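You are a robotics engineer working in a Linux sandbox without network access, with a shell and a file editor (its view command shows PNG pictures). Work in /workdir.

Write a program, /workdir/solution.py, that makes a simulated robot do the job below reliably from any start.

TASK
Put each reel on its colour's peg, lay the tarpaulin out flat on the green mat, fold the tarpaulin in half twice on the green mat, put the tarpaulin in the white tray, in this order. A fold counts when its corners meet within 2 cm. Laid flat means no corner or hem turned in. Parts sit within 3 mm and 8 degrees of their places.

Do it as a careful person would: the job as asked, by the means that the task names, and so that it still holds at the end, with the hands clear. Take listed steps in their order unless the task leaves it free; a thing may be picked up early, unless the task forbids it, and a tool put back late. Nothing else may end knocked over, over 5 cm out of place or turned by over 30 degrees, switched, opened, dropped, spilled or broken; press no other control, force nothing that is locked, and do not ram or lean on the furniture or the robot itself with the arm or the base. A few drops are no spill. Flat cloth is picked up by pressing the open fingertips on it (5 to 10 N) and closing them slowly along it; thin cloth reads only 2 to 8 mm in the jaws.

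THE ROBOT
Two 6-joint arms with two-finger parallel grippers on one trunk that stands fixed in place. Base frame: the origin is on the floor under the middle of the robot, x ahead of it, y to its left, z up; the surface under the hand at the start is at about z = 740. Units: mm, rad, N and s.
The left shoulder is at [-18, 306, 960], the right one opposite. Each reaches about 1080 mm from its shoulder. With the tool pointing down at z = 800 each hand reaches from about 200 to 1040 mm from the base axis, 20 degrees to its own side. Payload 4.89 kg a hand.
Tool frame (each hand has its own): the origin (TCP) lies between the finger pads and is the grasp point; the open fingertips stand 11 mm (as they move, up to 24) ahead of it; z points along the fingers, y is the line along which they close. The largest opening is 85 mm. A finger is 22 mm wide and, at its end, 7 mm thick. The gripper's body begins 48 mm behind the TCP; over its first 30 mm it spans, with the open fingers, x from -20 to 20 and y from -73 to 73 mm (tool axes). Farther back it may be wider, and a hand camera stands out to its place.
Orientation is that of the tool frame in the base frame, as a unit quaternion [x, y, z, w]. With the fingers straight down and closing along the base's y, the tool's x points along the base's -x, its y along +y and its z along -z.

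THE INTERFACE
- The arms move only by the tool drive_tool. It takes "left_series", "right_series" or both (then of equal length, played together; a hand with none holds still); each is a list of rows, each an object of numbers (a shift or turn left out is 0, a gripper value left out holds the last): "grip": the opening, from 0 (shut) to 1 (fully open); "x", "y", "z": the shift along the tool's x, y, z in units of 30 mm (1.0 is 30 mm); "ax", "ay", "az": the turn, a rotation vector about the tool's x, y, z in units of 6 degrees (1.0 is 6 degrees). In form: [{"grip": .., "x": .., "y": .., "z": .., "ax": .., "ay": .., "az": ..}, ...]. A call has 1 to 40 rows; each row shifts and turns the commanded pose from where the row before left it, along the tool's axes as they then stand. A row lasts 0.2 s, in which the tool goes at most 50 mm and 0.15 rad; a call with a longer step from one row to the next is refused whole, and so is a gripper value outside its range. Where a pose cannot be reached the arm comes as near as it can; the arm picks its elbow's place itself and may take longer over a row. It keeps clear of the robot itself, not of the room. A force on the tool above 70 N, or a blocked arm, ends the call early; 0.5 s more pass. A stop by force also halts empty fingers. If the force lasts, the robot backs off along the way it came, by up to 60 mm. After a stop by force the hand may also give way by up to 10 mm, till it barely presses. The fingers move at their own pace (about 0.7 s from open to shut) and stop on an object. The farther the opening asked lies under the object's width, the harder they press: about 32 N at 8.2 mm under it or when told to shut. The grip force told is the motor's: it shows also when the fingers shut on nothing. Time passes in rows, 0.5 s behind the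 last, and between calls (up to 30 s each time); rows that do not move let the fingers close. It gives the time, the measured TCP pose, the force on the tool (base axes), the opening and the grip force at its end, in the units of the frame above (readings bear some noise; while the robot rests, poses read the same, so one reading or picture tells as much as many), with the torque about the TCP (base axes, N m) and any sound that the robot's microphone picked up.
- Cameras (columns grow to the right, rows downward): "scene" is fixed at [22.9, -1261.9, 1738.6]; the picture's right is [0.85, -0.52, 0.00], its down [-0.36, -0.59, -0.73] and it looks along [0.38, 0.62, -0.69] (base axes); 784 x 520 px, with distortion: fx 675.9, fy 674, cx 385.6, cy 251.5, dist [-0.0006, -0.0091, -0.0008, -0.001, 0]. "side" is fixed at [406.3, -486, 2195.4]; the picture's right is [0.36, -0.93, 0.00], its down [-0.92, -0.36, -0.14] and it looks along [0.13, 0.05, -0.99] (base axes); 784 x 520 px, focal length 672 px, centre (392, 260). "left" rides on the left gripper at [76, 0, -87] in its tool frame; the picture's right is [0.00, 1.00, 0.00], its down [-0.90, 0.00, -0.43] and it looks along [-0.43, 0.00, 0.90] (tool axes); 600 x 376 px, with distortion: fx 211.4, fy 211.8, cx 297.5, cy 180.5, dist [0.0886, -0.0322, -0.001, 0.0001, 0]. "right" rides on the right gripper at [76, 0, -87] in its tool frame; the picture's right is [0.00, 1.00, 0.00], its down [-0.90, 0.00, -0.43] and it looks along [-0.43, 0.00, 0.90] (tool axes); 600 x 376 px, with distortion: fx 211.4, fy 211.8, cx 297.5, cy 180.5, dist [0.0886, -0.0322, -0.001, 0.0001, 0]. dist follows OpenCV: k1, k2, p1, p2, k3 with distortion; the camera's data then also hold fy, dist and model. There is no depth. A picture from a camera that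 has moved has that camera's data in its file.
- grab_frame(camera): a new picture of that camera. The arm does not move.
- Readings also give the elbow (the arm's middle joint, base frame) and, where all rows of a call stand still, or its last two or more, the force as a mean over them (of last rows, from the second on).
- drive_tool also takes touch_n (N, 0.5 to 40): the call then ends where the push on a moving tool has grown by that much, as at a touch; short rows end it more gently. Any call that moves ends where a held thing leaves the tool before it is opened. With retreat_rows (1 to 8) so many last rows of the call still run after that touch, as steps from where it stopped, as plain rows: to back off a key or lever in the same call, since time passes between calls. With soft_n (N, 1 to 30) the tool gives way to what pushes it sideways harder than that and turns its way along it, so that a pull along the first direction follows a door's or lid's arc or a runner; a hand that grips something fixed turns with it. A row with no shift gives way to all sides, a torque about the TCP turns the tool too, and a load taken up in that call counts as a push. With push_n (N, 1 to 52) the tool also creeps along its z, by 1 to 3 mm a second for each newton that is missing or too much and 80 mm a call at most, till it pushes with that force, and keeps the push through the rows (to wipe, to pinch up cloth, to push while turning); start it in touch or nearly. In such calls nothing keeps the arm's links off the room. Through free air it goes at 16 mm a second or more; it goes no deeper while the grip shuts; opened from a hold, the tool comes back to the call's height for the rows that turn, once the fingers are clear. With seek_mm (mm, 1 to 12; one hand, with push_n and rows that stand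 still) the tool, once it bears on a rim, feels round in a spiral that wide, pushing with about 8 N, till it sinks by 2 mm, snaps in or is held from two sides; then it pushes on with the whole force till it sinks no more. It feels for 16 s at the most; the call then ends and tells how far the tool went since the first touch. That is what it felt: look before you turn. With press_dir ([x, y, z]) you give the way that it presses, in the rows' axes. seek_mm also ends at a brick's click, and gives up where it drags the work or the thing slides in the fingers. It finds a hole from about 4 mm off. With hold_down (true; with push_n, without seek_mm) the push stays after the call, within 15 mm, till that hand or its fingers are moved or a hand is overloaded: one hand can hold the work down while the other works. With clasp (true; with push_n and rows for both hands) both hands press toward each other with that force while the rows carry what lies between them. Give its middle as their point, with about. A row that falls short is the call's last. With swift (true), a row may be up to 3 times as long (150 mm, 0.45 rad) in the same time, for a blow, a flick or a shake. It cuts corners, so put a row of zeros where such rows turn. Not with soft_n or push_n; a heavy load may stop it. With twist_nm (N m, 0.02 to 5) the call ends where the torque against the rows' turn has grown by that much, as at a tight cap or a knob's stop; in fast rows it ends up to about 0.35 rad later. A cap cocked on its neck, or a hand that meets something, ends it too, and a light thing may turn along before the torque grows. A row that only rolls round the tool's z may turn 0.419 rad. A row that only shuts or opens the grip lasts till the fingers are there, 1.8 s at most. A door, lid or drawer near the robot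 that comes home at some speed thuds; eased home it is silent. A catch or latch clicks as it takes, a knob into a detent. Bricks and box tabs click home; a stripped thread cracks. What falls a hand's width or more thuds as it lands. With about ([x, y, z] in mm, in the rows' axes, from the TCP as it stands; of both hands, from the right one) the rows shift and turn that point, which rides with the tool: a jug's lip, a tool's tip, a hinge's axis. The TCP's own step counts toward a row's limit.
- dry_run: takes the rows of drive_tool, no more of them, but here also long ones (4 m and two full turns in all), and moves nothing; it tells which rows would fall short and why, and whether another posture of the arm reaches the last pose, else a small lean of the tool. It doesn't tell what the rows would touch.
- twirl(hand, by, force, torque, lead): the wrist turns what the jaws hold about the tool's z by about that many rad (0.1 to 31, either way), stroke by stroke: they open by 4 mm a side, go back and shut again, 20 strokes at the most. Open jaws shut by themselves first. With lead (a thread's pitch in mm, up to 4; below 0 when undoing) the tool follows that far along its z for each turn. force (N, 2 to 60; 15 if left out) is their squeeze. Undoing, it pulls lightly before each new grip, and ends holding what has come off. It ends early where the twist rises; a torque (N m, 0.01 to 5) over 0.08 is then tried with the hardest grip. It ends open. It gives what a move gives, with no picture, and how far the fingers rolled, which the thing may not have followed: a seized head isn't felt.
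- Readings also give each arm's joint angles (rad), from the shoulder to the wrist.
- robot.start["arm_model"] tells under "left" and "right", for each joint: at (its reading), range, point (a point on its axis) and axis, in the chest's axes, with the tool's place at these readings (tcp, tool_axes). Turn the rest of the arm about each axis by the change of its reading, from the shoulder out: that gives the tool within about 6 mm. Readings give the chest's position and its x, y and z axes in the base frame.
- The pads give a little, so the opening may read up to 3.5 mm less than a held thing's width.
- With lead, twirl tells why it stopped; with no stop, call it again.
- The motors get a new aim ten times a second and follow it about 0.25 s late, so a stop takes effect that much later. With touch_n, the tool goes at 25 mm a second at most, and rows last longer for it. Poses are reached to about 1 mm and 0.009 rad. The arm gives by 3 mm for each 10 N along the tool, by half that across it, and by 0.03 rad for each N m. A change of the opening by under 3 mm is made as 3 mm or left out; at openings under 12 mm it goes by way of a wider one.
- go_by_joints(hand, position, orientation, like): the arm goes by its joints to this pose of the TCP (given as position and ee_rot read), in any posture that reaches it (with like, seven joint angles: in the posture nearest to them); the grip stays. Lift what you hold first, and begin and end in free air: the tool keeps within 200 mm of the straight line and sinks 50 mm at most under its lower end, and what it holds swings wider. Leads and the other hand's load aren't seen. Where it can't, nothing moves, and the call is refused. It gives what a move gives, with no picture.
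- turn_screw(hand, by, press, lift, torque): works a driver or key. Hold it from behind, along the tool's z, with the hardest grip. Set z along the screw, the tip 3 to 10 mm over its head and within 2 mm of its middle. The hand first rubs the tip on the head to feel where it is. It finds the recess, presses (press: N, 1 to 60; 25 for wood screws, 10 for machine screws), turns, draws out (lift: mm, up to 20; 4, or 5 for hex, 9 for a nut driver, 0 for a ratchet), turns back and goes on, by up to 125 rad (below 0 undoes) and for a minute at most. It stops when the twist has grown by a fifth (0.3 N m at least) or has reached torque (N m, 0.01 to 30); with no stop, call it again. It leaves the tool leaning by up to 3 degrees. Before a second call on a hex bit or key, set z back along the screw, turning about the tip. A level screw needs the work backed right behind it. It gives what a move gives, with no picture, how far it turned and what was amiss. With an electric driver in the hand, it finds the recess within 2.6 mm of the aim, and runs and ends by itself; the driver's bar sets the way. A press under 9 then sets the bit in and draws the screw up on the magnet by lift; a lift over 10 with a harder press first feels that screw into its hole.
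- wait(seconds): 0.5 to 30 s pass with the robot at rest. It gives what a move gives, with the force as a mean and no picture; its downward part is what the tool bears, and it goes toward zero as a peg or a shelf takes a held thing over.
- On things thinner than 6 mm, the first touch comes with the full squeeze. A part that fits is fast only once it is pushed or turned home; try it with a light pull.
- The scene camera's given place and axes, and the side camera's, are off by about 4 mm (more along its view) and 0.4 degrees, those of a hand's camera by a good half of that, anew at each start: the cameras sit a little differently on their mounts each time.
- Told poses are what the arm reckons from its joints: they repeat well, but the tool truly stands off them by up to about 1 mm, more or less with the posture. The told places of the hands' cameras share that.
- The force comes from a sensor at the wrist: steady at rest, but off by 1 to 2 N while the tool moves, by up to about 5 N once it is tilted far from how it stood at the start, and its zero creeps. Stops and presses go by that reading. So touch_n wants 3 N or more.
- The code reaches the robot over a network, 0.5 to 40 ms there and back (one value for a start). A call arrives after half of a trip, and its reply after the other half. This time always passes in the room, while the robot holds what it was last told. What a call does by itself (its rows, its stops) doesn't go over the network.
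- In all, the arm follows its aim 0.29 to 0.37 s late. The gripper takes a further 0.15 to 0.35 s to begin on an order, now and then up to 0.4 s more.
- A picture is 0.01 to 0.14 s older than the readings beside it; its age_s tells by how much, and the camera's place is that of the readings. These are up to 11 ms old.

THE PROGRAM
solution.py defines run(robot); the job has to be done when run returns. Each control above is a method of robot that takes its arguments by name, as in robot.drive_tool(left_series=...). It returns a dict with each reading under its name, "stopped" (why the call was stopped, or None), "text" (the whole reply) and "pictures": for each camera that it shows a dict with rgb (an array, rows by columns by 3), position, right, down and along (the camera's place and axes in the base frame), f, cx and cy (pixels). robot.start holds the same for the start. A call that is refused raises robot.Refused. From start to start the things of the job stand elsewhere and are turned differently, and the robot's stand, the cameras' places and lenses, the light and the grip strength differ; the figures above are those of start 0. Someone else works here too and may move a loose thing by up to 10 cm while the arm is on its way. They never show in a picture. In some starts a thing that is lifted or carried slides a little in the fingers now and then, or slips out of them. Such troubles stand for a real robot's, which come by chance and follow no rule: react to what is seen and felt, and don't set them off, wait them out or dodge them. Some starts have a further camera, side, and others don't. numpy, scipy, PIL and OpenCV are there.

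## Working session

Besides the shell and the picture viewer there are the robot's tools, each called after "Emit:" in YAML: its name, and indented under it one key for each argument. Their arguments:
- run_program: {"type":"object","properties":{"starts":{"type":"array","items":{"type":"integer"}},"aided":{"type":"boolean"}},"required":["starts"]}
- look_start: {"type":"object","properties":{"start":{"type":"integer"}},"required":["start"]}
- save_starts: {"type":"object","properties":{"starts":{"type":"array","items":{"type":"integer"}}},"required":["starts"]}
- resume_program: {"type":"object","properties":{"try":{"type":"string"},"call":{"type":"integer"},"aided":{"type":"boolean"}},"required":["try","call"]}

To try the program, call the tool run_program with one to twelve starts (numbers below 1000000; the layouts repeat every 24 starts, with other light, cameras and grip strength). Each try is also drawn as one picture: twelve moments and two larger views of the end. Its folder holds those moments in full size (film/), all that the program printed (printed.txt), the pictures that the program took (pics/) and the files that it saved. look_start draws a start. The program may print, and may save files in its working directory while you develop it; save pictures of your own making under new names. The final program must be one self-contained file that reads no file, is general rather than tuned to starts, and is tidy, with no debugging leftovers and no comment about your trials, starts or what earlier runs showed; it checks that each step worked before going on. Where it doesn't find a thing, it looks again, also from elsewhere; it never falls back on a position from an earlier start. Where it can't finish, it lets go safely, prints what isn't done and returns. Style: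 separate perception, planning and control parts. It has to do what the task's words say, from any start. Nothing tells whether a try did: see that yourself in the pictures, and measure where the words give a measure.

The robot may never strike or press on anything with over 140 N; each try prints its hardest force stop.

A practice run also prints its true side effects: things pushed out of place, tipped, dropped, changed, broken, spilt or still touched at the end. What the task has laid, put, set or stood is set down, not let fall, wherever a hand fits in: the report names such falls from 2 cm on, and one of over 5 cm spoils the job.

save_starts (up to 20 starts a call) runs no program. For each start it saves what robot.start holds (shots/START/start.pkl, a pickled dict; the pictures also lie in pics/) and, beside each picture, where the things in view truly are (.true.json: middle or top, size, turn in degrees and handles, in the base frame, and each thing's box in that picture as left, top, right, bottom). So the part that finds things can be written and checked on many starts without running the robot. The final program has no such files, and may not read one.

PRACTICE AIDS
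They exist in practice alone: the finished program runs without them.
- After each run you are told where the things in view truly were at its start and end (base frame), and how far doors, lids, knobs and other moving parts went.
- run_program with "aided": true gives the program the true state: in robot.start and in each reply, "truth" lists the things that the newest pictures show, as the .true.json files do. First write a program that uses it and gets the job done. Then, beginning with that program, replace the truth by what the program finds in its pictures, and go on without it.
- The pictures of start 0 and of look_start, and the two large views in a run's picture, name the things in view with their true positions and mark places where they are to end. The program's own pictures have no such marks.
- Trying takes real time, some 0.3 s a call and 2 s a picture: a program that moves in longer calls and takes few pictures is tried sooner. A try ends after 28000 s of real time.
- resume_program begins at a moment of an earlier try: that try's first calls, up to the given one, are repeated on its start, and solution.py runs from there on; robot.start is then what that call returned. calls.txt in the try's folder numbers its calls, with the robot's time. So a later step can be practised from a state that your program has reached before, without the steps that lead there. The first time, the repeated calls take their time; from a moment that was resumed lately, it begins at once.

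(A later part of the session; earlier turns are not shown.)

```bash
cd /workdir; cat dev/src/a_head.py dev/src/c_planning.py
```

```text
"""Put the reels on their pegs, then lay out, fold and stow the tarpaulin.

Lengths are in mm, angles in rad, and places in the robot's base frame.
"""
import copy
import itertools
import math
from collections import namedtuple

import cv2
import numpy as np
from scipy.ndimage import gaussian_filter1d
from scipy.optimize import least_squares
from scipy.spatial.transform import Rotation

# The things of the job.
TABLE_Z = 740.0
MAT_Z = TABLE_Z + 2
MAT_SIZE = (330.0, 410.0)
TRAY_FLOOR_Z = TABLE_Z + 5
TRAY_RIM_Z = TABLE_Z + 36
TRAY_SIZE = (330.0, 210.0)
BAY_SIZE = (240.0, 198.0)
PEG_TOP_Z = TABLE_Z + 39
PEGS_TO_TRAY = 125.0
PEGS_TO_BAY = 163.0
DISC_RADIUS = 17.9
REEL_RADIUS = 14.5
REEL_HEIGHT = 26.0
TARP_SIZE = (270.0, 360.0)
COLOURS = ('black', 'green', 'yellow', 'red')

# The robot.
HANDS = ('left', 'right')
FULL_OPENING = 85.0
CAMERA_IN_TOOL = np.array([76.0, 0.0, -87.0])


class Failed(Exception):
    """A step did not work."""


# ======================================================================
# Geometry
# ======================================================================

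UP = np.array([0.0, 0.0, 1.0])
Pose = namedtuple('Pose', 'p R')


def length(vector):
    return math.sqrt(vector @ vector)


def unit(vector):
    return vector / length(vector)


def heading(angle):
    return np.array([math.cos(angle), math.sin(angle), 0.0])


def bearing(vector):
    return math.atan2(vector[1], vector[0])


def left_of(vector):
    return np.array([-vector[1], vector[0], 0.0])


def wrap(angle):
    return (angle + math.pi) % (2 * math.pi) - math.pi


def at_height(point, z):
    return np.array([point[0], point[1], z])


def apart(first, second):
    """Distance between two points, seen from above."""
    return math.hypot(first[0] - second[0], first[1] - second[1])


def turn(rotation_vector):
    return cv2.Rodrigues(np.asarray(rotation_vector, float))[0]


def tilt(lean):
    """The rotation that tips downward fingers toward the level vector lean, by its length."""
    return turn(-left_of(lean))


def pointing(yaw, lean=(0.0, 0.0)):
    """Tool axes with the fingers down and the camera behind them, seen along yaw."""
    ahead = heading(yaw)
    return tilt(lean) @ np.column_stack([-ahead, left_of(ahead), -UP])


def yaw_and_lean(axes):
    """The inverse of pointing()."""
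    lean = heading(bearing(axes[:, 2])) * math.acos(min(1.0, -axes[2, 2]))
    return bearing(-tilt(-lean) @ axes[:, 0]), lean


def finger_length(opening):
    """How far the fingertips stand ahead of the TCP at this opening."""
    return math.sqrt(57.5 ** 2 - (opening / 2 - 5.6) ** 2) - 33


def tips_at(point, axes, opening=0.0):
    """The pose that has the middle between the fingertips at point."""
    return Pose(point - axes[:, 2] * finger_length(opening), axes)


def raised(pose, height):
    return Pose(pose.p + height * UP, pose.R)


class Rect:
    """A level rectangle with axes u and v; v points to the left of u."""

    def __init__(self, centre, angle, size):
        self.centre = at_height(centre, 0.0)
        self.angle = angle
        self.size = np.array(size, float)
        self.u = heading(angle)
        self.v = left_of(self.u)

    @classmethod
    def around(cls, points):
        centre, size, degrees = cv2.minAreaRect(np.float32(points[:, :2]))
        return cls(centre, math.radians(degrees), size)

    def at(self, a, b, z=0.0):
        return self.centre + a * self.u + b * self.v + z * UP

    def local(self, points):
        return (points - self.centre) @ np.column_stack([self.u, self.v])

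    def corners(self):
        return np.array([self.at(*(self.size / 2 * signs))
                         for signs in ((-1, -1), (1, -1), (1, 1), (-1, 1))])

    def margin(self, points):
        """How far inside the rectangle the outermost of the points lies."""
        return float(np.min(self.size / 2 - np.abs(self.local(points))))

    def grown(self, margin):
        return Rect(self.centre, self.angle, self.size + 2 * margin)

    def facing(self, direction):
        """The same rectangle, with u along the side that is nearest to direction."""
        quarters = round(wrap(bearing(direction) - self.angle) / (math.pi / 2))
        size = self.size[::-1] if quarters % 2 else self.size
        return Rect(self.centre, self.angle + quarters * math.pi / 2, size)

    def toward(self, other, shift, rotation):
        """The rectangle moved by these shares of the way to other."""
        return Rect(self.centre + shift * (other.centre - self.centre),
                    self.angle + rotation * (other.angle - self.angle), self.size)


# ======================================================================
# Planning
# ======================================================================

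REEL_OPENING = 50.0
REEL_GRIP = 21.0
REEL_RELEASE = 38.0
REEL_CARRY_Z = PEG_TOP_Z + 10 + REEL_HEIGHT / 2
SLIDE_OPENING = 68.0
FOLD_OPENINGS = (50.0, 55.0)
FOLD_INSET = 22.0
FOLD_BIAS = 0.0
TWO_STEP = False
CENTRE_WEIGHT = 60
HANG_LEAN = 0.0
LAY_LEAN = 0.5
LAY_HEIGHT = 7.0
CARRY_OPENING = 45.0
CARRY_INSET = 26.0
CARRY_HEIGHT = 25.0
CARRY_LEAN = 0.5

ReelPlan = namedtuple('ReelPlan', 'hand yaw pick_axes place_axes')
SlidePlan = namedtuple('SlidePlan', 'hand poses result')
PinchPlan = namedtuple('PinchPlan', 'spots axes opening direction track result')


class Arm:
    """The inverse kinematics of one arm, elbow up, as spheres that cover its links."""

    UPPER_ARM, FOREARM, WRIST_OFFSET, WRIST, TOOL = 425.0, 392.0, 134.0, 100.0, 242.0
    STRETCH = 803.0
    ROLL = 2.85
    RADII = np.array([65, 65, 50, 48, 62, 60, 60, 45, 38, 38, 28])

    def __init__(self, hand, start):
        self.base = np.array(start['arm_model'][hand]['point'][0]) + start['chest position']
        self.side = 1 if hand == 'left' else -1

    def facing(self, pose):
        """The bearing of the arm's plane."""
        wrist = pose.p - self.TOOL * pose.R[:, 2] - self.base
        return bearing(wrist) + self.side * math.asin(min(1.0, self.WRIST_OFFSET / math.hypot(*wrist[:2])))

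    def links(self, pose, reserve=0.0):
        """Centres of the spheres, or None where the arm cannot take the pose."""
        x, y, z = pose.R.T
        ahead = heading(self.facing(pose))
        outward = self.side * left_of(ahead)
        wrist_axis = unit((z @ ahead) * UP - z[2] * ahead)
        wrist = pose.p - self.TOOL * z
        bend = wrist - self.WRIST * wrist_axis
        end = bend + self.WRIST_OFFSET * outward
        span = length(end - self.base)
        if not 140 < span < self.STRETCH - reserve or x @ wrist_axis > -math.cos(self.ROLL):
            return None
        slope = math.atan2(end[2] - self.base[2], (end - self.base) @ ahead) + math.acos(
            (span ** 2 + self.UPPER_ARM ** 2 - self.FOREARM ** 2) / (2 * span * self.UPPER_ARM))
        elbow = self.base + self.UPPER_ARM * (math.cos(slope) * ahead + math.sin(slope) * UP)
        return np.array([elbow - 138 * outward, elbow, (2 * elbow + end) / 3, (elbow + 2 * end) / 3, end, bend, wrist,
                         pose.p - 150 * z, pose.p - 75 * z + 35 * y, pose.p - 75 * z - 35 * y,
                         pose.p + pose.R @ CAMERA_IN_TOOL])


class Workspace:
    """Where the arms may be: in reach, clear of each other, and short of whatever is behind the tarpaulin."""

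    def __init__(self, start, mat, tarp):
        self.arms = {hand: Arm(hand, start) for hand in HANDS}
        self.mat = mat
        self.limit = mat.local(tarp)[1] + 100

    def hands_near(self, point):
        return sorted(HANDS, key=lambda hand: apart(self.arms[hand].base, point))

    def fits(self, hand, poses, reserve=0.0):
        for pose in poses:
            links = self.arms[hand].links(pose, reserve)
            if links is None or np.max(self.mat.local(links)[:, 1] + Arm.RADII) > self.limit - reserve:
                return False
        return True

    def gap(self, poses):
        """The room between the two arms at {hand: pose}."""
        left, right = (self.arms[hand].links(poses[hand], -13) for hand in HANDS)
        if left is None or right is None:
            return math.inf
        return np.min(np.linalg.norm(left[:, None] - right, axis=-1) - Arm.RADII[:, None] - Arm.RADII)

    def routes(self, starts, goals):
        """Straight ways between poses, {hand: poses}, on which no wrist rolls through its stop."""
        ends = {}
        for hand, goal in goals.items():
            ends[hand] = []
            for pose in (starts[hand], goal):
                yaw, lean = yaw_and_lean(pose.R)
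                facing = self.arms[hand].facing(pose)
                ends[hand].append(np.array([*pose.p, facing + wrap(yaw - facing), *lean]))
        parts = max(math.ceil(max(length(b[:3] - a[:3]) / 120, length(b[3:] - a[3:]) / 0.42, 1))
                    for a, b in ends.values())
        return {hand: [Pose(x[:3], pointing(x[3], x[4:])) for x in np.linspace(a, b, parts + 1)[1:]]
                for hand, (a, b) in ends.items()}

    def parking(self, hand, now, other, other_poses):
        """A drawn-in pose, as near to the present one as leaves the other arm room."""
        base = self.arms[hand].base
        options = []
        for swing in np.arange(-0.9, 1.0, 0.15):
            angle = bearing(now.p - base) + swing
            pose = Pose(at_height(base + 410 * heading(angle), TABLE_Z + 300), pointing(angle))
            if abs(angle) < 1.2 and self.fits(hand, [pose]):
                room = min(self.gap({hand: pose, other: theirs}) for theirs in other_poses)
                options.append((min(room, 130) - 20 * abs(swing), pose))
        return max(options, key=lambda option: option[0])[1] if options else now

    def look_pose(self, hand, point, height, yaw, ahead=0.0):
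        """A pose with the camera at this height over point, leaning out as far as the reach demands."""
        outward = heading(bearing(point - self.arms[hand].base))
        for lean in np.arange(0, 0.62, 0.05):
            axes = pointing(yaw, lean * outward)
            pose = Pose(point - axes @ (CAMERA_IN_TOOL + [-ahead, 0, height]), axes)
            if self.fits(hand, [pose], reserve=5):
                return pose
        return None


def reel_pose(centre, axes):
    """The pose in which the pads hold the upper part of an upright reel with this centre."""
    return Pose(centre + 3 * UP - 13 * axes[:, 2], axes)


def camera_over(point, pose):
    """The pose shifted level so that its camera is over point."""
    return Pose(at_height(point - pose.R @ CAMERA_IN_TOOL, pose.p[2]), pose.R)


def plan_reel(space, hands, reel, peg, others, tray):
    """The hand and the tool's axes for taking the reel and for setting it on its peg."""
    def usable(hand, place, axes):
        high = reel_pose(at_height(place, REEL_CARRY_Z), axes)
        low = reel_pose(at_height(place, MAT_Z + REEL_HEIGHT / 2), axes)
        return space.fits(hand, [low, high, camera_over(place, high)], reserve=5)

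    def finger_room(yaw):
        fingers = [reel + side * (REEL_OPENING / 2 + 6) * left_of(heading(yaw)) for side in (-1, 1)]
        return min([apart(finger, other) - REEL_RADIUS for finger in fingers for other in others]
                   + [abs(tray.outline.margin(finger)) for finger in fingers] + [40])

    along_row = [tray.outline.angle + side * math.pi / 2 + slant
                 for slant in (0, 0.3, -0.3, 0.6, -0.6) for side in (-1, 1)]
    for lean, hand in itertools.product((0.0, 0.17, 0.34), hands):
        def axes(yaw, lean=lean):
            return pointing(yaw, lean * heading(yaw))
        place = next((yaw for yaw in along_row if usable(hand, peg, axes(yaw))), None)
        if place is None:
            continue
        picks = [place + change for change in np.linspace(-math.pi, math.pi, 25)]
        picks = [yaw for yaw in picks if finger_room(yaw) > 14 and usable(hand, reel, axes(yaw))]
        if picks:
            pick = max(picks, key=lambda yaw, place=place: finger_room(yaw) - 4 * abs(yaw - place))
            return ReelPlan(hand, pick, axes(pick), axes(place))
    return None


def plan_slide(space, now, goal):
    """How to press on the sheet and slide it to goal, drawing it rather than pushing it."""
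    clear = space.limit - length(now.size) / 2 - 60
    excess = max(0.0, space.mat.local(now.centre)[1] - clear)
    stages = []
    via = Rect(now.centre - excess * space.mat.v, now.angle, now.size)
    if excess > 0:
        via.centre = space.mat.at(25, clear)
        stages += [now.toward(via, share, 0) for share in (0, 0.5)]
    stages += [via.toward(goal, share, min(1.0, share / 0.8)) for share in np.linspace(0, 1, 11)]

    def draw(spot):
        return sum((stage.at(*spot) - stage.centre) @ (after.centre - stage.centre)
                   for stage, after in zip(stages, stages[1:])) - (30 + CENTRE_WEIGHT * abs(goal.angle - now.angle)) * length(spot)

    spots = [(now.size / 2 - 45) * shares for shares in itertools.product(np.linspace(-1, 1, 5), repeat=2)]
    for spot in sorted(spots, key=draw, reverse=True):
        for hand, quarter in itertools.product(space.hands_near(now.centre), (1, 3, 0, 2)):
            poses = [tips_at(stage.at(*spot, MAT_Z + 2), pointing(stage.angle + quarter * math.pi / 2), SLIDE_OPENING)
                     for stage in stages]
            if space.fits(hand, poses, reserve=5):
                return SlidePlan(hand, poses, goal)
    return None


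def track_poses(spot, axes, direction, track):
    """Poses of shut fingers along a track of (advance, height, lean), the fingertips trailing."""
    return [tips_at(spot + advance * direction + height * UP, tilt(-lean * direction) @ axes)
            for advance, height, lean in track]


def fold_line(corners, folds_done):
    """The two places to pinch, so that the corners meet when the sheet hangs from them."""
    first, second = (corners[0] + corners[3]) / 2, (corners[1] + corners[2]) / 2
    if folds_done:
        middle, across = first, corners[3] - corners[0]
    else:
        middle, across = (first + second) / 2, (corners[3] - corners[0] + corners[2] - corners[1]) / 2
    along = heading(bearing(across) - math.pi / 2 + (0 if folds_done else FOLD_BIAS))
    return [at_height(middle + along * ((end - middle) @ along + inset), MAT_Z + 1 + folds_done)
            for end, inset in ((first, FOLD_INSET), (second, -FOLD_INSET))], length(across) / 2


def hang_and_lay(hang, end):
    """The track that lifts a sheet till it hangs, and draws it flat with a shallow touchdown."""
    landing = [(0, hang + 12), (18, hang + 2), (62, hang - 16), (98, hang - 40), (98 + hang - 40, LAY_HEIGHT)]
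    start = end - landing[-1][0]
    leans = [HANG_LEAN] * 4 + [LAY_LEAN]
    return [(0, hang / 3, 0), (0, hang + 12, HANG_LEAN / 2)] + [(start + s, height, lean) for (s, height), lean in zip(landing, leans)]


def plan_fold(space, corners, folds_done, reserve=0.0):
    """Two hands pinch the ends of the fold, lift the sheet and lay its halves down together."""
    spots, half = fold_line(corners, folds_done)
    opening = FOLD_OPENINGS[folds_done]
    along = unit(spots[1] - spots[0])
    middle = (spots[0] + spots[1]) / 2
    weak = space.arms[space.hands_near(middle)[1]]
    directions = sorted((left_of(along), -left_of(along)), key=lambda way: way @ (middle - weak.base))
    left_first = apart(spots[0], weak.base) < apart(spots[1], weak.base)
    spots = dict(zip(HANDS, spots if left_first == (weak.side > 0) else spots[::-1]))
    for direction, share in itertools.product(directions, (0.65, 0.85, 1.05)):
        track = hang_and_lay(half - opening / 2, share * half - opening / 2)
        result = Rect(middle + (share - 0.5) * half * direction, bearing(direction),
                      (half, apart(*spots.values()) + 2 * FOLD_INSET))
        if space.mat.margin(result.corners()) < 6 + reserve / 2:
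            continue
        options = {hand: _fold_holds(space, hand, spot, unit(middle - spot), direction, track, reserve)
                   for hand, spot in spots.items()}
        pairs = sorted(itertools.product(*options.values()), key=lambda pair: pair[0][0] + pair[1][0])
        for left, right in pairs:
            if all(space.gap(dict(zip(HANDS, poses))) > 12 + reserve / 2 for poses in zip(left[2], right[2])):
                return PinchPlan(spots, dict(zip(HANDS, (left[1], right[1]))), opening, direction, track, result)
    return None


def _fold_holds(space, hand, spot, inward, direction, track, reserve):
    """The ways (cost, axes, poses) in which one hand can follow the track, leaning along the fold."""
    holds = []
    for flip, lean in itertools.product((0, 1), np.arange(-0.3, 0.41, 0.1)):
        axes = pointing(bearing(inward) + flip * math.pi, lean * inward)
        poses = track_poses(spot, axes, direction, [track[2], (0, 0, 0), track[1], track[-1]])
        if space.fits(hand, poses, reserve):
            holds.append((lean ** 2 + 0.03 * flip, axes, poses))
    return holds


def place_for_fold(space, now, folds_done, near):
    """The place on the mat, nearest to near, from which both hands can fold the sheet."""
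    places = []
    for quarter in range(-2, 2):
        angle = space.mat.angle + quarter * math.pi / 2
        rotation = wrap(angle - now.angle)
        for a, b in itertools.product(range(-60, 61, 20), range(-100, 101, 20)):
            place = Rect(space.mat.at(a, b), now.angle + rotation, now.size)
            if space.mat.margin(place.corners()) > 9 and abs(rotation) < 2.2:
                places.append((apart(place.centre, near) + 60 * abs(rotation) + 5 * rotation, place))
    for _, place in sorted(places, key=lambda option: option[0]):
        if plan_fold(space, place.corners(), folds_done, reserve=12) and plan_slide(space, now, place):
            return place
    return None


def place_for_stowing(space, now, tray):
    """The place on the mat beside the tray's bay, with the last crease toward it."""
    toward = tray.bay.facing(tray.bay.centre - space.mat.centre)
    room = space.mat.size / 2 - now.size[::-1] / 2 - 15
    centre = space.mat.at(*np.clip(space.mat.local(tray.bay.centre), -room, room))
    return Rect(centre, now.angle + wrap(toward.angle - now.angle), now.size)


def plan_stowing(space, sheet, tray):
    """One hand pinches the last crease and draws the sheet over the tray's rim into the bay."""
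    rect = sheet.rect
    crease = np.max(rect.local(sheet.outline)[abs(rect.local(sheet.outline)[:, 1]) < 12, 0])
    spot = rect.at(crease - CARRY_INSET, 0, MAT_Z + 4)
    bay = tray.bay.facing(rect.u)
    way = bay.at(rect.size[0] / 2 - CARRY_INSET, 0) - at_height(spot, 0)
    direction, end = unit(way), length(way)
    high = TRAY_RIM_Z + CARRY_HEIGHT - spot[2]
    track = [(15, high, 0), (end - 70, high, CARRY_LEAN), (end, LAY_HEIGHT + 3, CARRY_LEAN)]
    for lean, hand, side in itertools.product((0.0, 0.2), space.hands_near(bay.centre), (1, -1)):
        yaw = rect.angle + side * math.pi / 2
        axes = pointing(yaw, lean * heading(yaw))
        if space.fits(hand, track_poses(spot, axes, direction, [(0, 0, 0)] + track), reserve=5):
            return PinchPlan({hand: spot}, {hand: axes}, CARRY_OPENING, direction, track,
                             Rect(bay.centre, rect.angle, rect.size))
    return None
```

```bash
cd /workdir; cat dev/src/d_control.py dev/src/e_job.py
```

```text
# ======================================================================
# Control
# ======================================================================

PINCH_FORCE = 7.0
SLIDE_FORCE = 5.0
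CLOSING_ROWS = 6
RELEASE_OPENING = 26.0
UNPINCH = False
TENSION = 2.5
LAY_STEP = 18


def rows_along(starts, paths, step):
    """Rows for drive_tool that take the hands through their poses together, at most step mm a row."""
    rows = {hand: [] for hand in paths}
    now = dict(starts)
    for goals in zip(*paths.values()):
        goals = dict(zip(paths, goals))
        spins = {hand: Rotation.from_matrix(now[hand].R.T @ goal.R).as_rotvec() for hand, goal in goals.items()}
        count = max(math.ceil(max(length(goal.p - now[hand].p) / step, length(spins[hand]) / 0.141, 1))
                    for hand, goal in goals.items())
        for hand, goal in goals.items():
            axes, shift, spin = now[hand].R, (goal.p - now[hand].p) / count, spins[hand] / count
            for _ in range(count):
                values = [*(axes.T @ shift / 30), *(np.degrees(spin) / 6)]
                rows[hand].append(dict(zip(('x', 'y', 'z', 'ax', 'ay', 'az'), map(float, values))))
                axes = axes @ turn(spin)
        now = goals
    return rows


class Rig:
    """The robot's hands and cameras."""

    def __init__(self, robot):
        self.robot = robot
        self.readings = dict(robot.start)
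        self.mounts = {}
        self.space = None

    def pose(self, hand):
        return Pose(np.array(self.readings[f'{hand}_position'], float),
                    Rotation.from_quat(self.readings[f'{hand}_ee_rot']).as_matrix())

    def opening(self, hand):
        return self.readings[f'{hand}_opening']

    def force(self, hand):
        return np.array(self.readings[f'{hand}_force'], float)

    def tips(self, hand):
        pose = self.pose(hand)
        return pose.p + pose.R[:, 2] * finger_length(self.opening(hand))

    def view(self, camera):
        reply = self.robot.grab_frame(camera=camera)
        self.readings.update(reply)
        return View(camera, reply['pictures'][camera]).remounted(self.mounts.get(camera, np.zeros(6)))

    def drive(self, rows, **options):
        """Play the rows; returns why they were stopped, or None."""
        for first in range(0, len(next(iter(rows.values()))), 40):
            series = {f'{hand}_series': part[first:first + 40] for hand, part in rows.items()}
            self.readings.update(self.robot.drive_tool(**series, **options))
            if self.readings['stopped']:
                return self.readings['stopped']
        return None

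    def follow(self, paths, step=40.0, opening=None, **options):
        rows = rows_along({hand: self.pose(hand) for hand in paths}, paths, step)
        if opening is not None:
            for part in rows.values():
                part[0]['grip'] = opening / FULL_OPENING
        return self.drive(rows, **options)

    def hold_still(self, hands, rows, **options):
        return self.drive({hand: [{'x': 0.0} for _ in range(rows)] for hand in hands}, **options)

    def grip(self, hands, opening, **options):
        return self.drive({hand: [{'grip': opening / FULL_OPENING}] for hand in hands}, **options)

    def rise(self, hands, opening=None):
        """Straight up till the fingertips are clear of everything on the table."""
        heights = {hand: max(0.0, PEG_TOP_Z + 25 - self.tips(hand)[2]) for hand in hands}
        if max(heights.values()) > 8:
            self.follow({hand: [raised(self.pose(hand), heights[hand])] for hand in hands}, 25, opening)

    def travel(self, goals, opening=None):
        """Go through free air to {hand: pose}, with the other arm out of the way."""
        routes = self.space.routes({hand: self.pose(hand) for hand in goals}, goals)
        if len(goals) == 1:
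            self.make_room(*next(iter(routes.items())))
        elif min(self.space.gap(dict(zip(routes, poses))) for poses in zip(*routes.values())) < 5:
            for hand in goals:
                self.park(hand, [self.pose(other_hand(hand))])
            routes = self.space.routes({hand: self.pose(hand) for hand in goals}, goals)
        stopped = self.follow(routes, opening=opening)
        if not stopped and self.miss(goals) > 4:
            stopped = self.follow({hand: [goal] for hand, goal in goals.items()})
        if stopped or self.miss(goals) > 4:
            raise Failed(stopped or 'a hand did not get to its place')

    def miss(self, goals):
        return max(length(self.pose(hand).p - goal.p) for hand, goal in goals.items())

    def make_room(self, hand, poses, room=50):
        """Park the other arm if it is near these poses of hand."""
        other = other_hand(hand)
        idle = self.pose(other)
        if min(self.space.gap({hand: pose, other: idle}) for pose in poses) < room or idle.p[2] < TABLE_Z + 220:
            self.park(other, poses + [self.pose(hand)])

    def park(self, hand, other_poses):
        self.rise([hand])
        now = self.pose(hand)
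        goal = self.space.parking(hand, now, other_hand(hand), other_poses)
        self.follow(self.space.routes({hand: now}, {hand: goal}), opening=FULL_OPENING)

    def look(self, hands, point, height, yaw, ahead=0.0):
        """A picture of point from above, by the first of the hands that gets there, or None."""
        for hand in hands:
            pose = self.space.look_pose(hand, point, height, yaw, ahead)
            if pose:
                self.rise(HANDS)
                self.travel({hand: pose}, FULL_OPENING)
                return self.view(hand)
        return None

    def press(self, poses, opening, force):
        """Set the open fingertips on the cloth at {hand: pose} and press."""
        self.travel({hand: raised(pose, 62) for hand, pose in poses.items()}, opening)
        if self.follow({hand: [raised(pose, 5)] for hand, pose in poses.items()}, 20):
            raise Failed('a hand met something on its way down to the tarpaulin')
        self.hold_still(poses, 3, push_n=force)

    def slide(self, plan):
        self.make_room(plan.hand, plan.poses)
        self.press({plan.hand: plan.poses[0]}, SLIDE_OPENING, SLIDE_FORCE)
        level = self.pose(plan.hand).p[2]
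        path = [Pose(at_height(pose.p, level), pose.R) for pose in plan.poses[1:]]
        self.follow({plan.hand: path}, 16, push_n=SLIDE_FORCE)
        self.rise([plan.hand])

    def pinch(self, plan):
        """Gather the cloth between the fingers; returns whether every hand holds it."""
        self.press({hand: raised(tips_at(spot, plan.axes[hand], plan.opening), 11 * abs(plan.axes[hand][2, 0]))
                    for hand, spot in plan.spots.items()}, plan.opening, PINCH_FORCE)
        openings = np.linspace(plan.opening, 0, CLOSING_ROWS + 1)[1:]
        rows = [{'grip': float(opening / FULL_OPENING), 'x': 0.001} for opening in openings] + [{'x': 0.0}] * 3
        self.drive({hand: rows for hand in plan.spots}, push_n=PINCH_FORCE)
        return self.holds_cloth(plan.spots)

    def holds_cloth(self, hands):
        return all(self.opening(hand) > 1.2 for hand in hands)

    def unpinch(self, plan):
        """Spread the gathered cloth out again and let go of it."""
        rows = [{'grip': float(opening / FULL_OPENING), 'x': 0.001}
                for opening in np.linspace(0, plan.opening, 6)[1:]] + [{'x': 0.0}] * 3
        self.drive({hand: rows for hand in plan.spots}, push_n=SLIDE_FORCE)
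        self.rise(plan.spots)

    def tauten(self, spots):
        """Move the hands apart till the cloth between them is taut; returns the shift of each."""
        middle = np.mean(list(spots.values()), 0)
        outward = {hand: unit(spot - middle) for hand, spot in spots.items()}
        starts = {hand: self.pose(hand) for hand in spots}
        shift = 0.0
        while shift < 7 and -np.mean([self.force(hand) @ way for hand, way in outward.items()]) < TENSION:
            shift += 1.0
            self.follow({hand: [Pose(start.p + shift * outward[hand], start.R)] for hand, start in starts.items()})
        return {hand: shift * way for hand, way in outward.items()}

    def carry(self, paths):
        stopped = self.follow(paths, LAY_STEP)
        if stopped or not self.holds_cloth(paths):
            raise Failed(stopped or 'the tarpaulin slipped out of the fingers')

    def lay(self, plan):
        """Carry the pinched cloth along the plan's track, and let it slip out of the fingers at its end."""
        paths = {hand: track_poses(at_height(self.tips(hand), spot[2]), self.pose(hand).R, plan.direction, plan.track)
                 for hand, spot in plan.spots.items()}
        if len(paths) > 1:
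            self.carry({hand: path[:1] for hand, path in paths.items()})
            shifts = self.tauten(plan.spots)
            paths = {hand: [Pose(pose.p + shifts[hand], pose.R) for pose in path] for hand, path in paths.items()}
            self.carry({hand: path[1:3] for hand, path in paths.items()})
            self.carry({hand: path[3:] for hand, path in paths.items()})
        else:
            self.carry(paths)
        if UNPINCH and len(paths) == 1:
            self.hold_still(paths, 3, push_n=SLIDE_FORCE)
            return self.unpinch(plan)
        self.grip(paths, RELEASE_OPENING)
        self.follow({hand: [Pose(path[-1].p - 70 * path[-1].R[:, 2], path[-1].R)] for hand, path in paths.items()}, 15)

    def take_reel(self, hand, pose):
        """Come down on the reel, grip it and lift it; returns whether it is held."""
        self.travel({hand: raised(pose, REEL_CARRY_Z - MAT_Z - REEL_HEIGHT / 2)}, REEL_OPENING)
        if not self.follow({hand: [pose]}, 12, touch_n=8):
            self.grip([hand], REEL_GRIP)
        if not self.holds_reel(hand):
            self.grip([hand], REEL_OPENING)
        self.follow({hand: [raised(pose, REEL_CARRY_Z - MAT_Z - REEL_HEIGHT / 2)]}, 20)
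        return self.holds_reel(hand)

    def holds_reel(self, hand):
        return abs(self.opening(hand) - (2 * REEL_RADIUS - 1.5)) < 4

    def seat_reel(self, hand, pose):
        """Lower the reel over the peg, feeling for it if need be; returns whether it went all the way down."""
        above = Pose(at_height(pose.p, self.pose(hand).p[2]), pose.R)
        self.travel({hand: above})
        self.follow({hand: [above]})
        self.follow({hand: [raised(pose, -3)]}, 5, touch_n=4)
        if self.pose(hand).p[2] > pose.p[2] + 12 and self.holds_reel(hand):
            self.hold_still([hand], 3, push_n=6, seek_mm=5, press_dir=list(-pose.R[2]))
        return self.pose(hand).p[2] < pose.p[2] + 4

    def set_down(self, hand):
        """Lower what the hand holds till it touches, let go and rise."""
        pose = self.pose(hand)
        self.follow({hand: [raised(pose, MAT_Z - self.tips(hand)[2])]}, 10, touch_n=4)
        self.grip([hand], REEL_RELEASE)
        self.rise([hand])


def other_hand(hand):
    return HANDS[1 - HANDS.index(hand)]


# ======================================================================
# The job
# ======================================================================

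class Job:
    """The steps of the job, each checked before the next begins."""

    def __init__(self, robot):
        self.rig = Rig(robot)
        self.space = self.hands = self.tray = self.pegs = self.sheet = None
        self.reels = {}
        self.seated = set()
        self.folds_done = 0

    def steps(self):
        return ([('finding the mat, the tray and the reels', self.survey)]
                + [(f'the {colour} reel on its peg', lambda colour=colour: self.put_on_peg(colour))
                   for colour in COLOURS]
                + [('laying the tarpaulin out', self.lay_out), ('the first fold', self.fold),
                   ('the second fold', self.fold), ('the tarpaulin in the tray', self.stow)])

    # ---- looking

    def search(self, find, point, height, what, yaw=None):
        """Look down at point, and then from places around it, till find(view) gives something."""
        mat = self.space.mat
        yaw = mat.angle if yaw is None else yaw
        for a, b, rise in ((0, 0, 1.0), (-60, 40, 1.15), (60, -60, 1.15), (0, -140, 1.3), (-120, 0, 1.3)):
            spot = at_height(point + a * mat.u + b * mat.v, MAT_Z)
            view = self.rig.look(self.hands, spot, rise * height, yaw, ahead=0.19 * height)
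            found = None if view is None else find(view)
            if found is not None:
                return found
        raise Failed(f'{what} was not found')

    def survey(self):
        start = self.rig.robot.start
        views = [View(camera, picture) for camera, picture in start['pictures'].items()]
        found = find_mat(views) or find_mat(views + [self.rig.view(camera) for camera in start['pictures']])
        if not found:
            raise Failed('the mat was not found')
        self.space = self.rig.space = Workspace(start, *found)
        self.hands = self.space.hands_near(self.space.mat.centre)

        def overview(view):
            found = find_mat([view])
            pegs = found and find_pegs(view, found[0].grown(330))
            tray = pegs and find_tray(view, pegs)
            return (view, found, pegs, tray) if tray else None

        self.rig.make_room(self.hands[0], [self.rig.pose(self.hands[0])], 400)
        view, found, self.pegs, self.tray = self.search(overview, self.space.mat.centre, 470, 'the tray')
        self.space = self.rig.space = Workspace(start, *found)
        self.tarp = found[1]
        self.note_reels(view, self.space.mat.grown(120))

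    def locate_tray(self):
        near = self.tray.outline.at(-70, 0)

        def tray_and_pegs(view):
            pegs = find_pegs(view, Rect(near, self.space.mat.angle, (600, 500)))
            tray = pegs and find_tray(view, pegs)
            return (tray, pegs) if tray else None

        self.tray, self.pegs = self.search(tray_and_pegs, near, 340, 'the tray')

    def note_reels(self, view, area):
        for colour in set(COLOURS) - self.seated:
            place = find_reel(view, area, colour, self.pegs)
            if place is not None:
                self.reels[colour] = place

    def calibrate(self, hand):
        """Learn how the hand's camera sits on its mount, from the free discs seen from four sides."""
        free = [colour for colour in COLOURS if colour not in self.seated]
        facing = bearing(self.tray.outline.centre - self.space.arms[hand].base)
        sightings = []
        for yaw in facing + np.radians([135, 45, -45, -135]):
            rearmost = min(free, key=lambda colour, yaw=yaw: self.pegs[colour] @ heading(yaw))
            view = self.rig.look([hand], self.pegs[rearmost], 175, yaw)
            for colour in free if view else ():
                disc = find_round_top(view, at_height(self.pegs[colour], TRAY_FLOOR_Z), colour, DISC_RADIUS, 20)
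                if disc:
                    sightings.append((view, colour, *disc))
        if len({id(sighting[0]) for sighting in sightings}) < 3:
            self.locate_tray()
            raise Failed('the pegs were not seen from enough sides')
        self.rig.mounts[hand], pegs = fit_mount(sightings)
        self.pegs.update(pegs)

    # ---- the reels

    def put_on_peg(self, colour):
        for attempts_left in range(5, -1, -1):
            try:
                return self.try_reel(colour)
            except Failed as failure:
                if not attempts_left:
                    raise
                print(f'{colour} reel, once more: {failure}')
                self.reels.pop(colour, None)

    def reel_plan(self, colour):
        others = [place for name, place in self.reels.items() if name != colour]
        plan = plan_reel(self.space, self.hands, self.reels[colour], self.pegs[colour], others, self.tray)
        if plan is None:
            raise Failed('no hand can take it to its peg')
        return plan

    def try_reel(self, colour):
        rig, mat = self.rig, self.space.mat
        if colour not in self.reels:
            def reel_in(view):
                self.note_reels(view, mat.grown(260))
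                return self.reels.get(colour)

            self.search(reel_in, mat.centre, 470, 'it')
        plan = self.reel_plan(colour)
        if plan.hand not in rig.mounts:
            self.calibrate(plan.hand)
        guess = at_height(self.reels[colour], MAT_Z + REEL_HEIGHT)
        view = rig.look([plan.hand], guess, 145, plan.yaw)
        top = view and find_round_top(view, guess, colour, REEL_RADIUS, 20)
        if not top:
            raise Failed('it does not stand where it was seen')
        self.note_reels(view, Rect(guess, 0.0, (220, 220)))
        self.reels[colour] = centre = top[0] - REEL_HEIGHT / 2 * UP
        plan = self.reel_plan(colour)
        pick = reel_pose(centre, plan.pick_axes)
        if not rig.take_reel(plan.hand, pick):
            raise Failed('the fingers missed it')
        try:
            self.seat(colour, plan)
        except Failed:
            if rig.holds_reel(plan.hand):
                rig.rise([plan.hand])
                rig.travel({plan.hand: Pose(at_height(pick.p, rig.pose(plan.hand).p[2]), pick.R)})
                rig.set_down(plan.hand)
            rig.rise([plan.hand], REEL_RELEASE)
            self.locate_tray()
            raise
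        self.seated.add(colour)
        del self.reels[colour]

    def seat(self, colour, plan):
        rig, peg = self.rig, at_height(self.pegs[colour], TRAY_FLOOR_Z)
        rig.travel({plan.hand: camera_over(peg, reel_pose(at_height(peg, REEL_CARRY_Z), plan.place_axes))})
        disc = find_round_top(rig.view(plan.hand), peg, colour, DISC_RADIUS, 20)
        if not disc:
            raise Failed('its peg is not where it was seen')
        self.pegs[colour] = peg = disc[0]
        if not rig.seat_reel(plan.hand, reel_pose(peg + REEL_HEIGHT / 2 * UP, plan.place_axes)):
            raise Failed('it did not go down over the peg')
        rig.grip([plan.hand], REEL_RELEASE)
        rig.rise([plan.hand])
        if not reel_is_seated(rig.view(plan.hand), peg, colour):
            raise Failed('it is not seen on its peg')

    # ---- the tarpaulin

    def measure(self, expected):
        """Look at the tarpaulin as a whole."""
        def whole_sheet(view):
            sheet = find_sheet(view, expected, MAT_Z + 1.5 * 2 ** self.folds_done)
            return sheet if sheet and view.project(sheet.rect.grown(8).corners() + MAT_Z * UP)[1].all() else None

        depth = np.ptp(self.space.mat.local(expected.corners())[:, 0])
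        self.sheet = self.search(whole_sheet, expected.centre, 1.15 * depth + 85, 'the tarpaulin')

    def slide_to(self, place):
        plan = place and plan_slide(self.space, self.sheet.rect, place)
        if not plan:
            raise Failed('no hand can bring the tarpaulin to a good place')
        self.rig.slide(plan)
        self.measure(place)

    def lay_out(self):
        mat = self.space.mat
        expected = Rect(self.tarp, mat.angle + math.pi / 2, TARP_SIZE)
        sheet = self.search(lambda view: find_sheet(view, expected, MAT_Z), mat.at(0, MAT_SIZE[1] / 2 - 40), 480,
                            'the tarpaulin')
        edge = sheet.corners[0] - sheet.corners[3]
        inward = left_of(unit(edge))
        rect = Rect((sheet.corners[0] + sheet.corners[3] + inward * TARP_SIZE[0]) / 2, bearing(inward), TARP_SIZE)
        self.sheet = sheet._replace(rect=rect)
        if TWO_STEP:
            self.rig.slide(plan_slide(self.space, rect, Rect(mat.at(25, 20), rect.angle, TARP_SIZE)))
            self.measure(Rect(mat.at(25, 20), rect.angle, TARP_SIZE))
        for _ in range(4):
            self.slide_to(place_for_fold(self.space, self.sheet.rect, 0, mat.centre))
            if mat.margin(self.sheet.corners) > 2:
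                return
        raise Failed('it does not lie on the mat')

    def fold(self):
        for _ in range(4):
            plan = plan_fold(self.space, self.sheet.corners, self.folds_done)
            if plan is None:
                self.slide_to(place_for_fold(self.space, self.sheet.rect, self.folds_done, self.sheet.rect.centre))
            elif self.rig.pinch(plan):
                self.rig.lay(plan)
                self.folds_done += 1
                return self.measure(plan.result)
            else:
                self.rig.unpinch(plan)
                self.measure(self.sheet.rect)
        raise Failed('the hands got no hold of the tarpaulin')

    def stow(self):
        self.locate_tray()
        for _ in range(5):
            place = place_for_stowing(self.space, self.sheet.rect, self.tray)
            beside = abs(place.local(self.sheet.rect.centre)[1]) < 20 and abs(place.angle - self.sheet.rect.angle) < 0.12
            plan = beside and plan_stowing(self.space, self.sheet, self.tray)
            if not plan:
                self.slide_to(place)
            elif self.rig.pinch(plan):
                self.rig.lay(plan)
                return self.measure(plan.result)
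            else:
                self.rig.unpinch(plan)
                self.measure(self.sheet.rect)
        raise Failed('the hand got no hold of the tarpaulin')

    def let_go(self):
        """Set down whatever is held, and take both hands away."""
        if self.space is None:
            return
        for hand in HANDS:
            if 1.2 < self.rig.opening(hand) < REEL_RELEASE - 4:
                self.rig.set_down(hand)
        for hand in HANDS:
            self.rig.park(hand, [self.rig.pose(other_hand(hand))])


def run(robot):
    job = Job(robot)
    steps = job.steps()
    for number, (_, step) in enumerate(steps):
        try:
            step()
        except (Failed, robot.Refused) as failure:
            print(f'Stopped: {failure}.')
            print('Not done: ' + '; '.join(name for name, _ in steps[number:]) + '.')
            break
    else:
        print('Done.')
    job.let_go()
```

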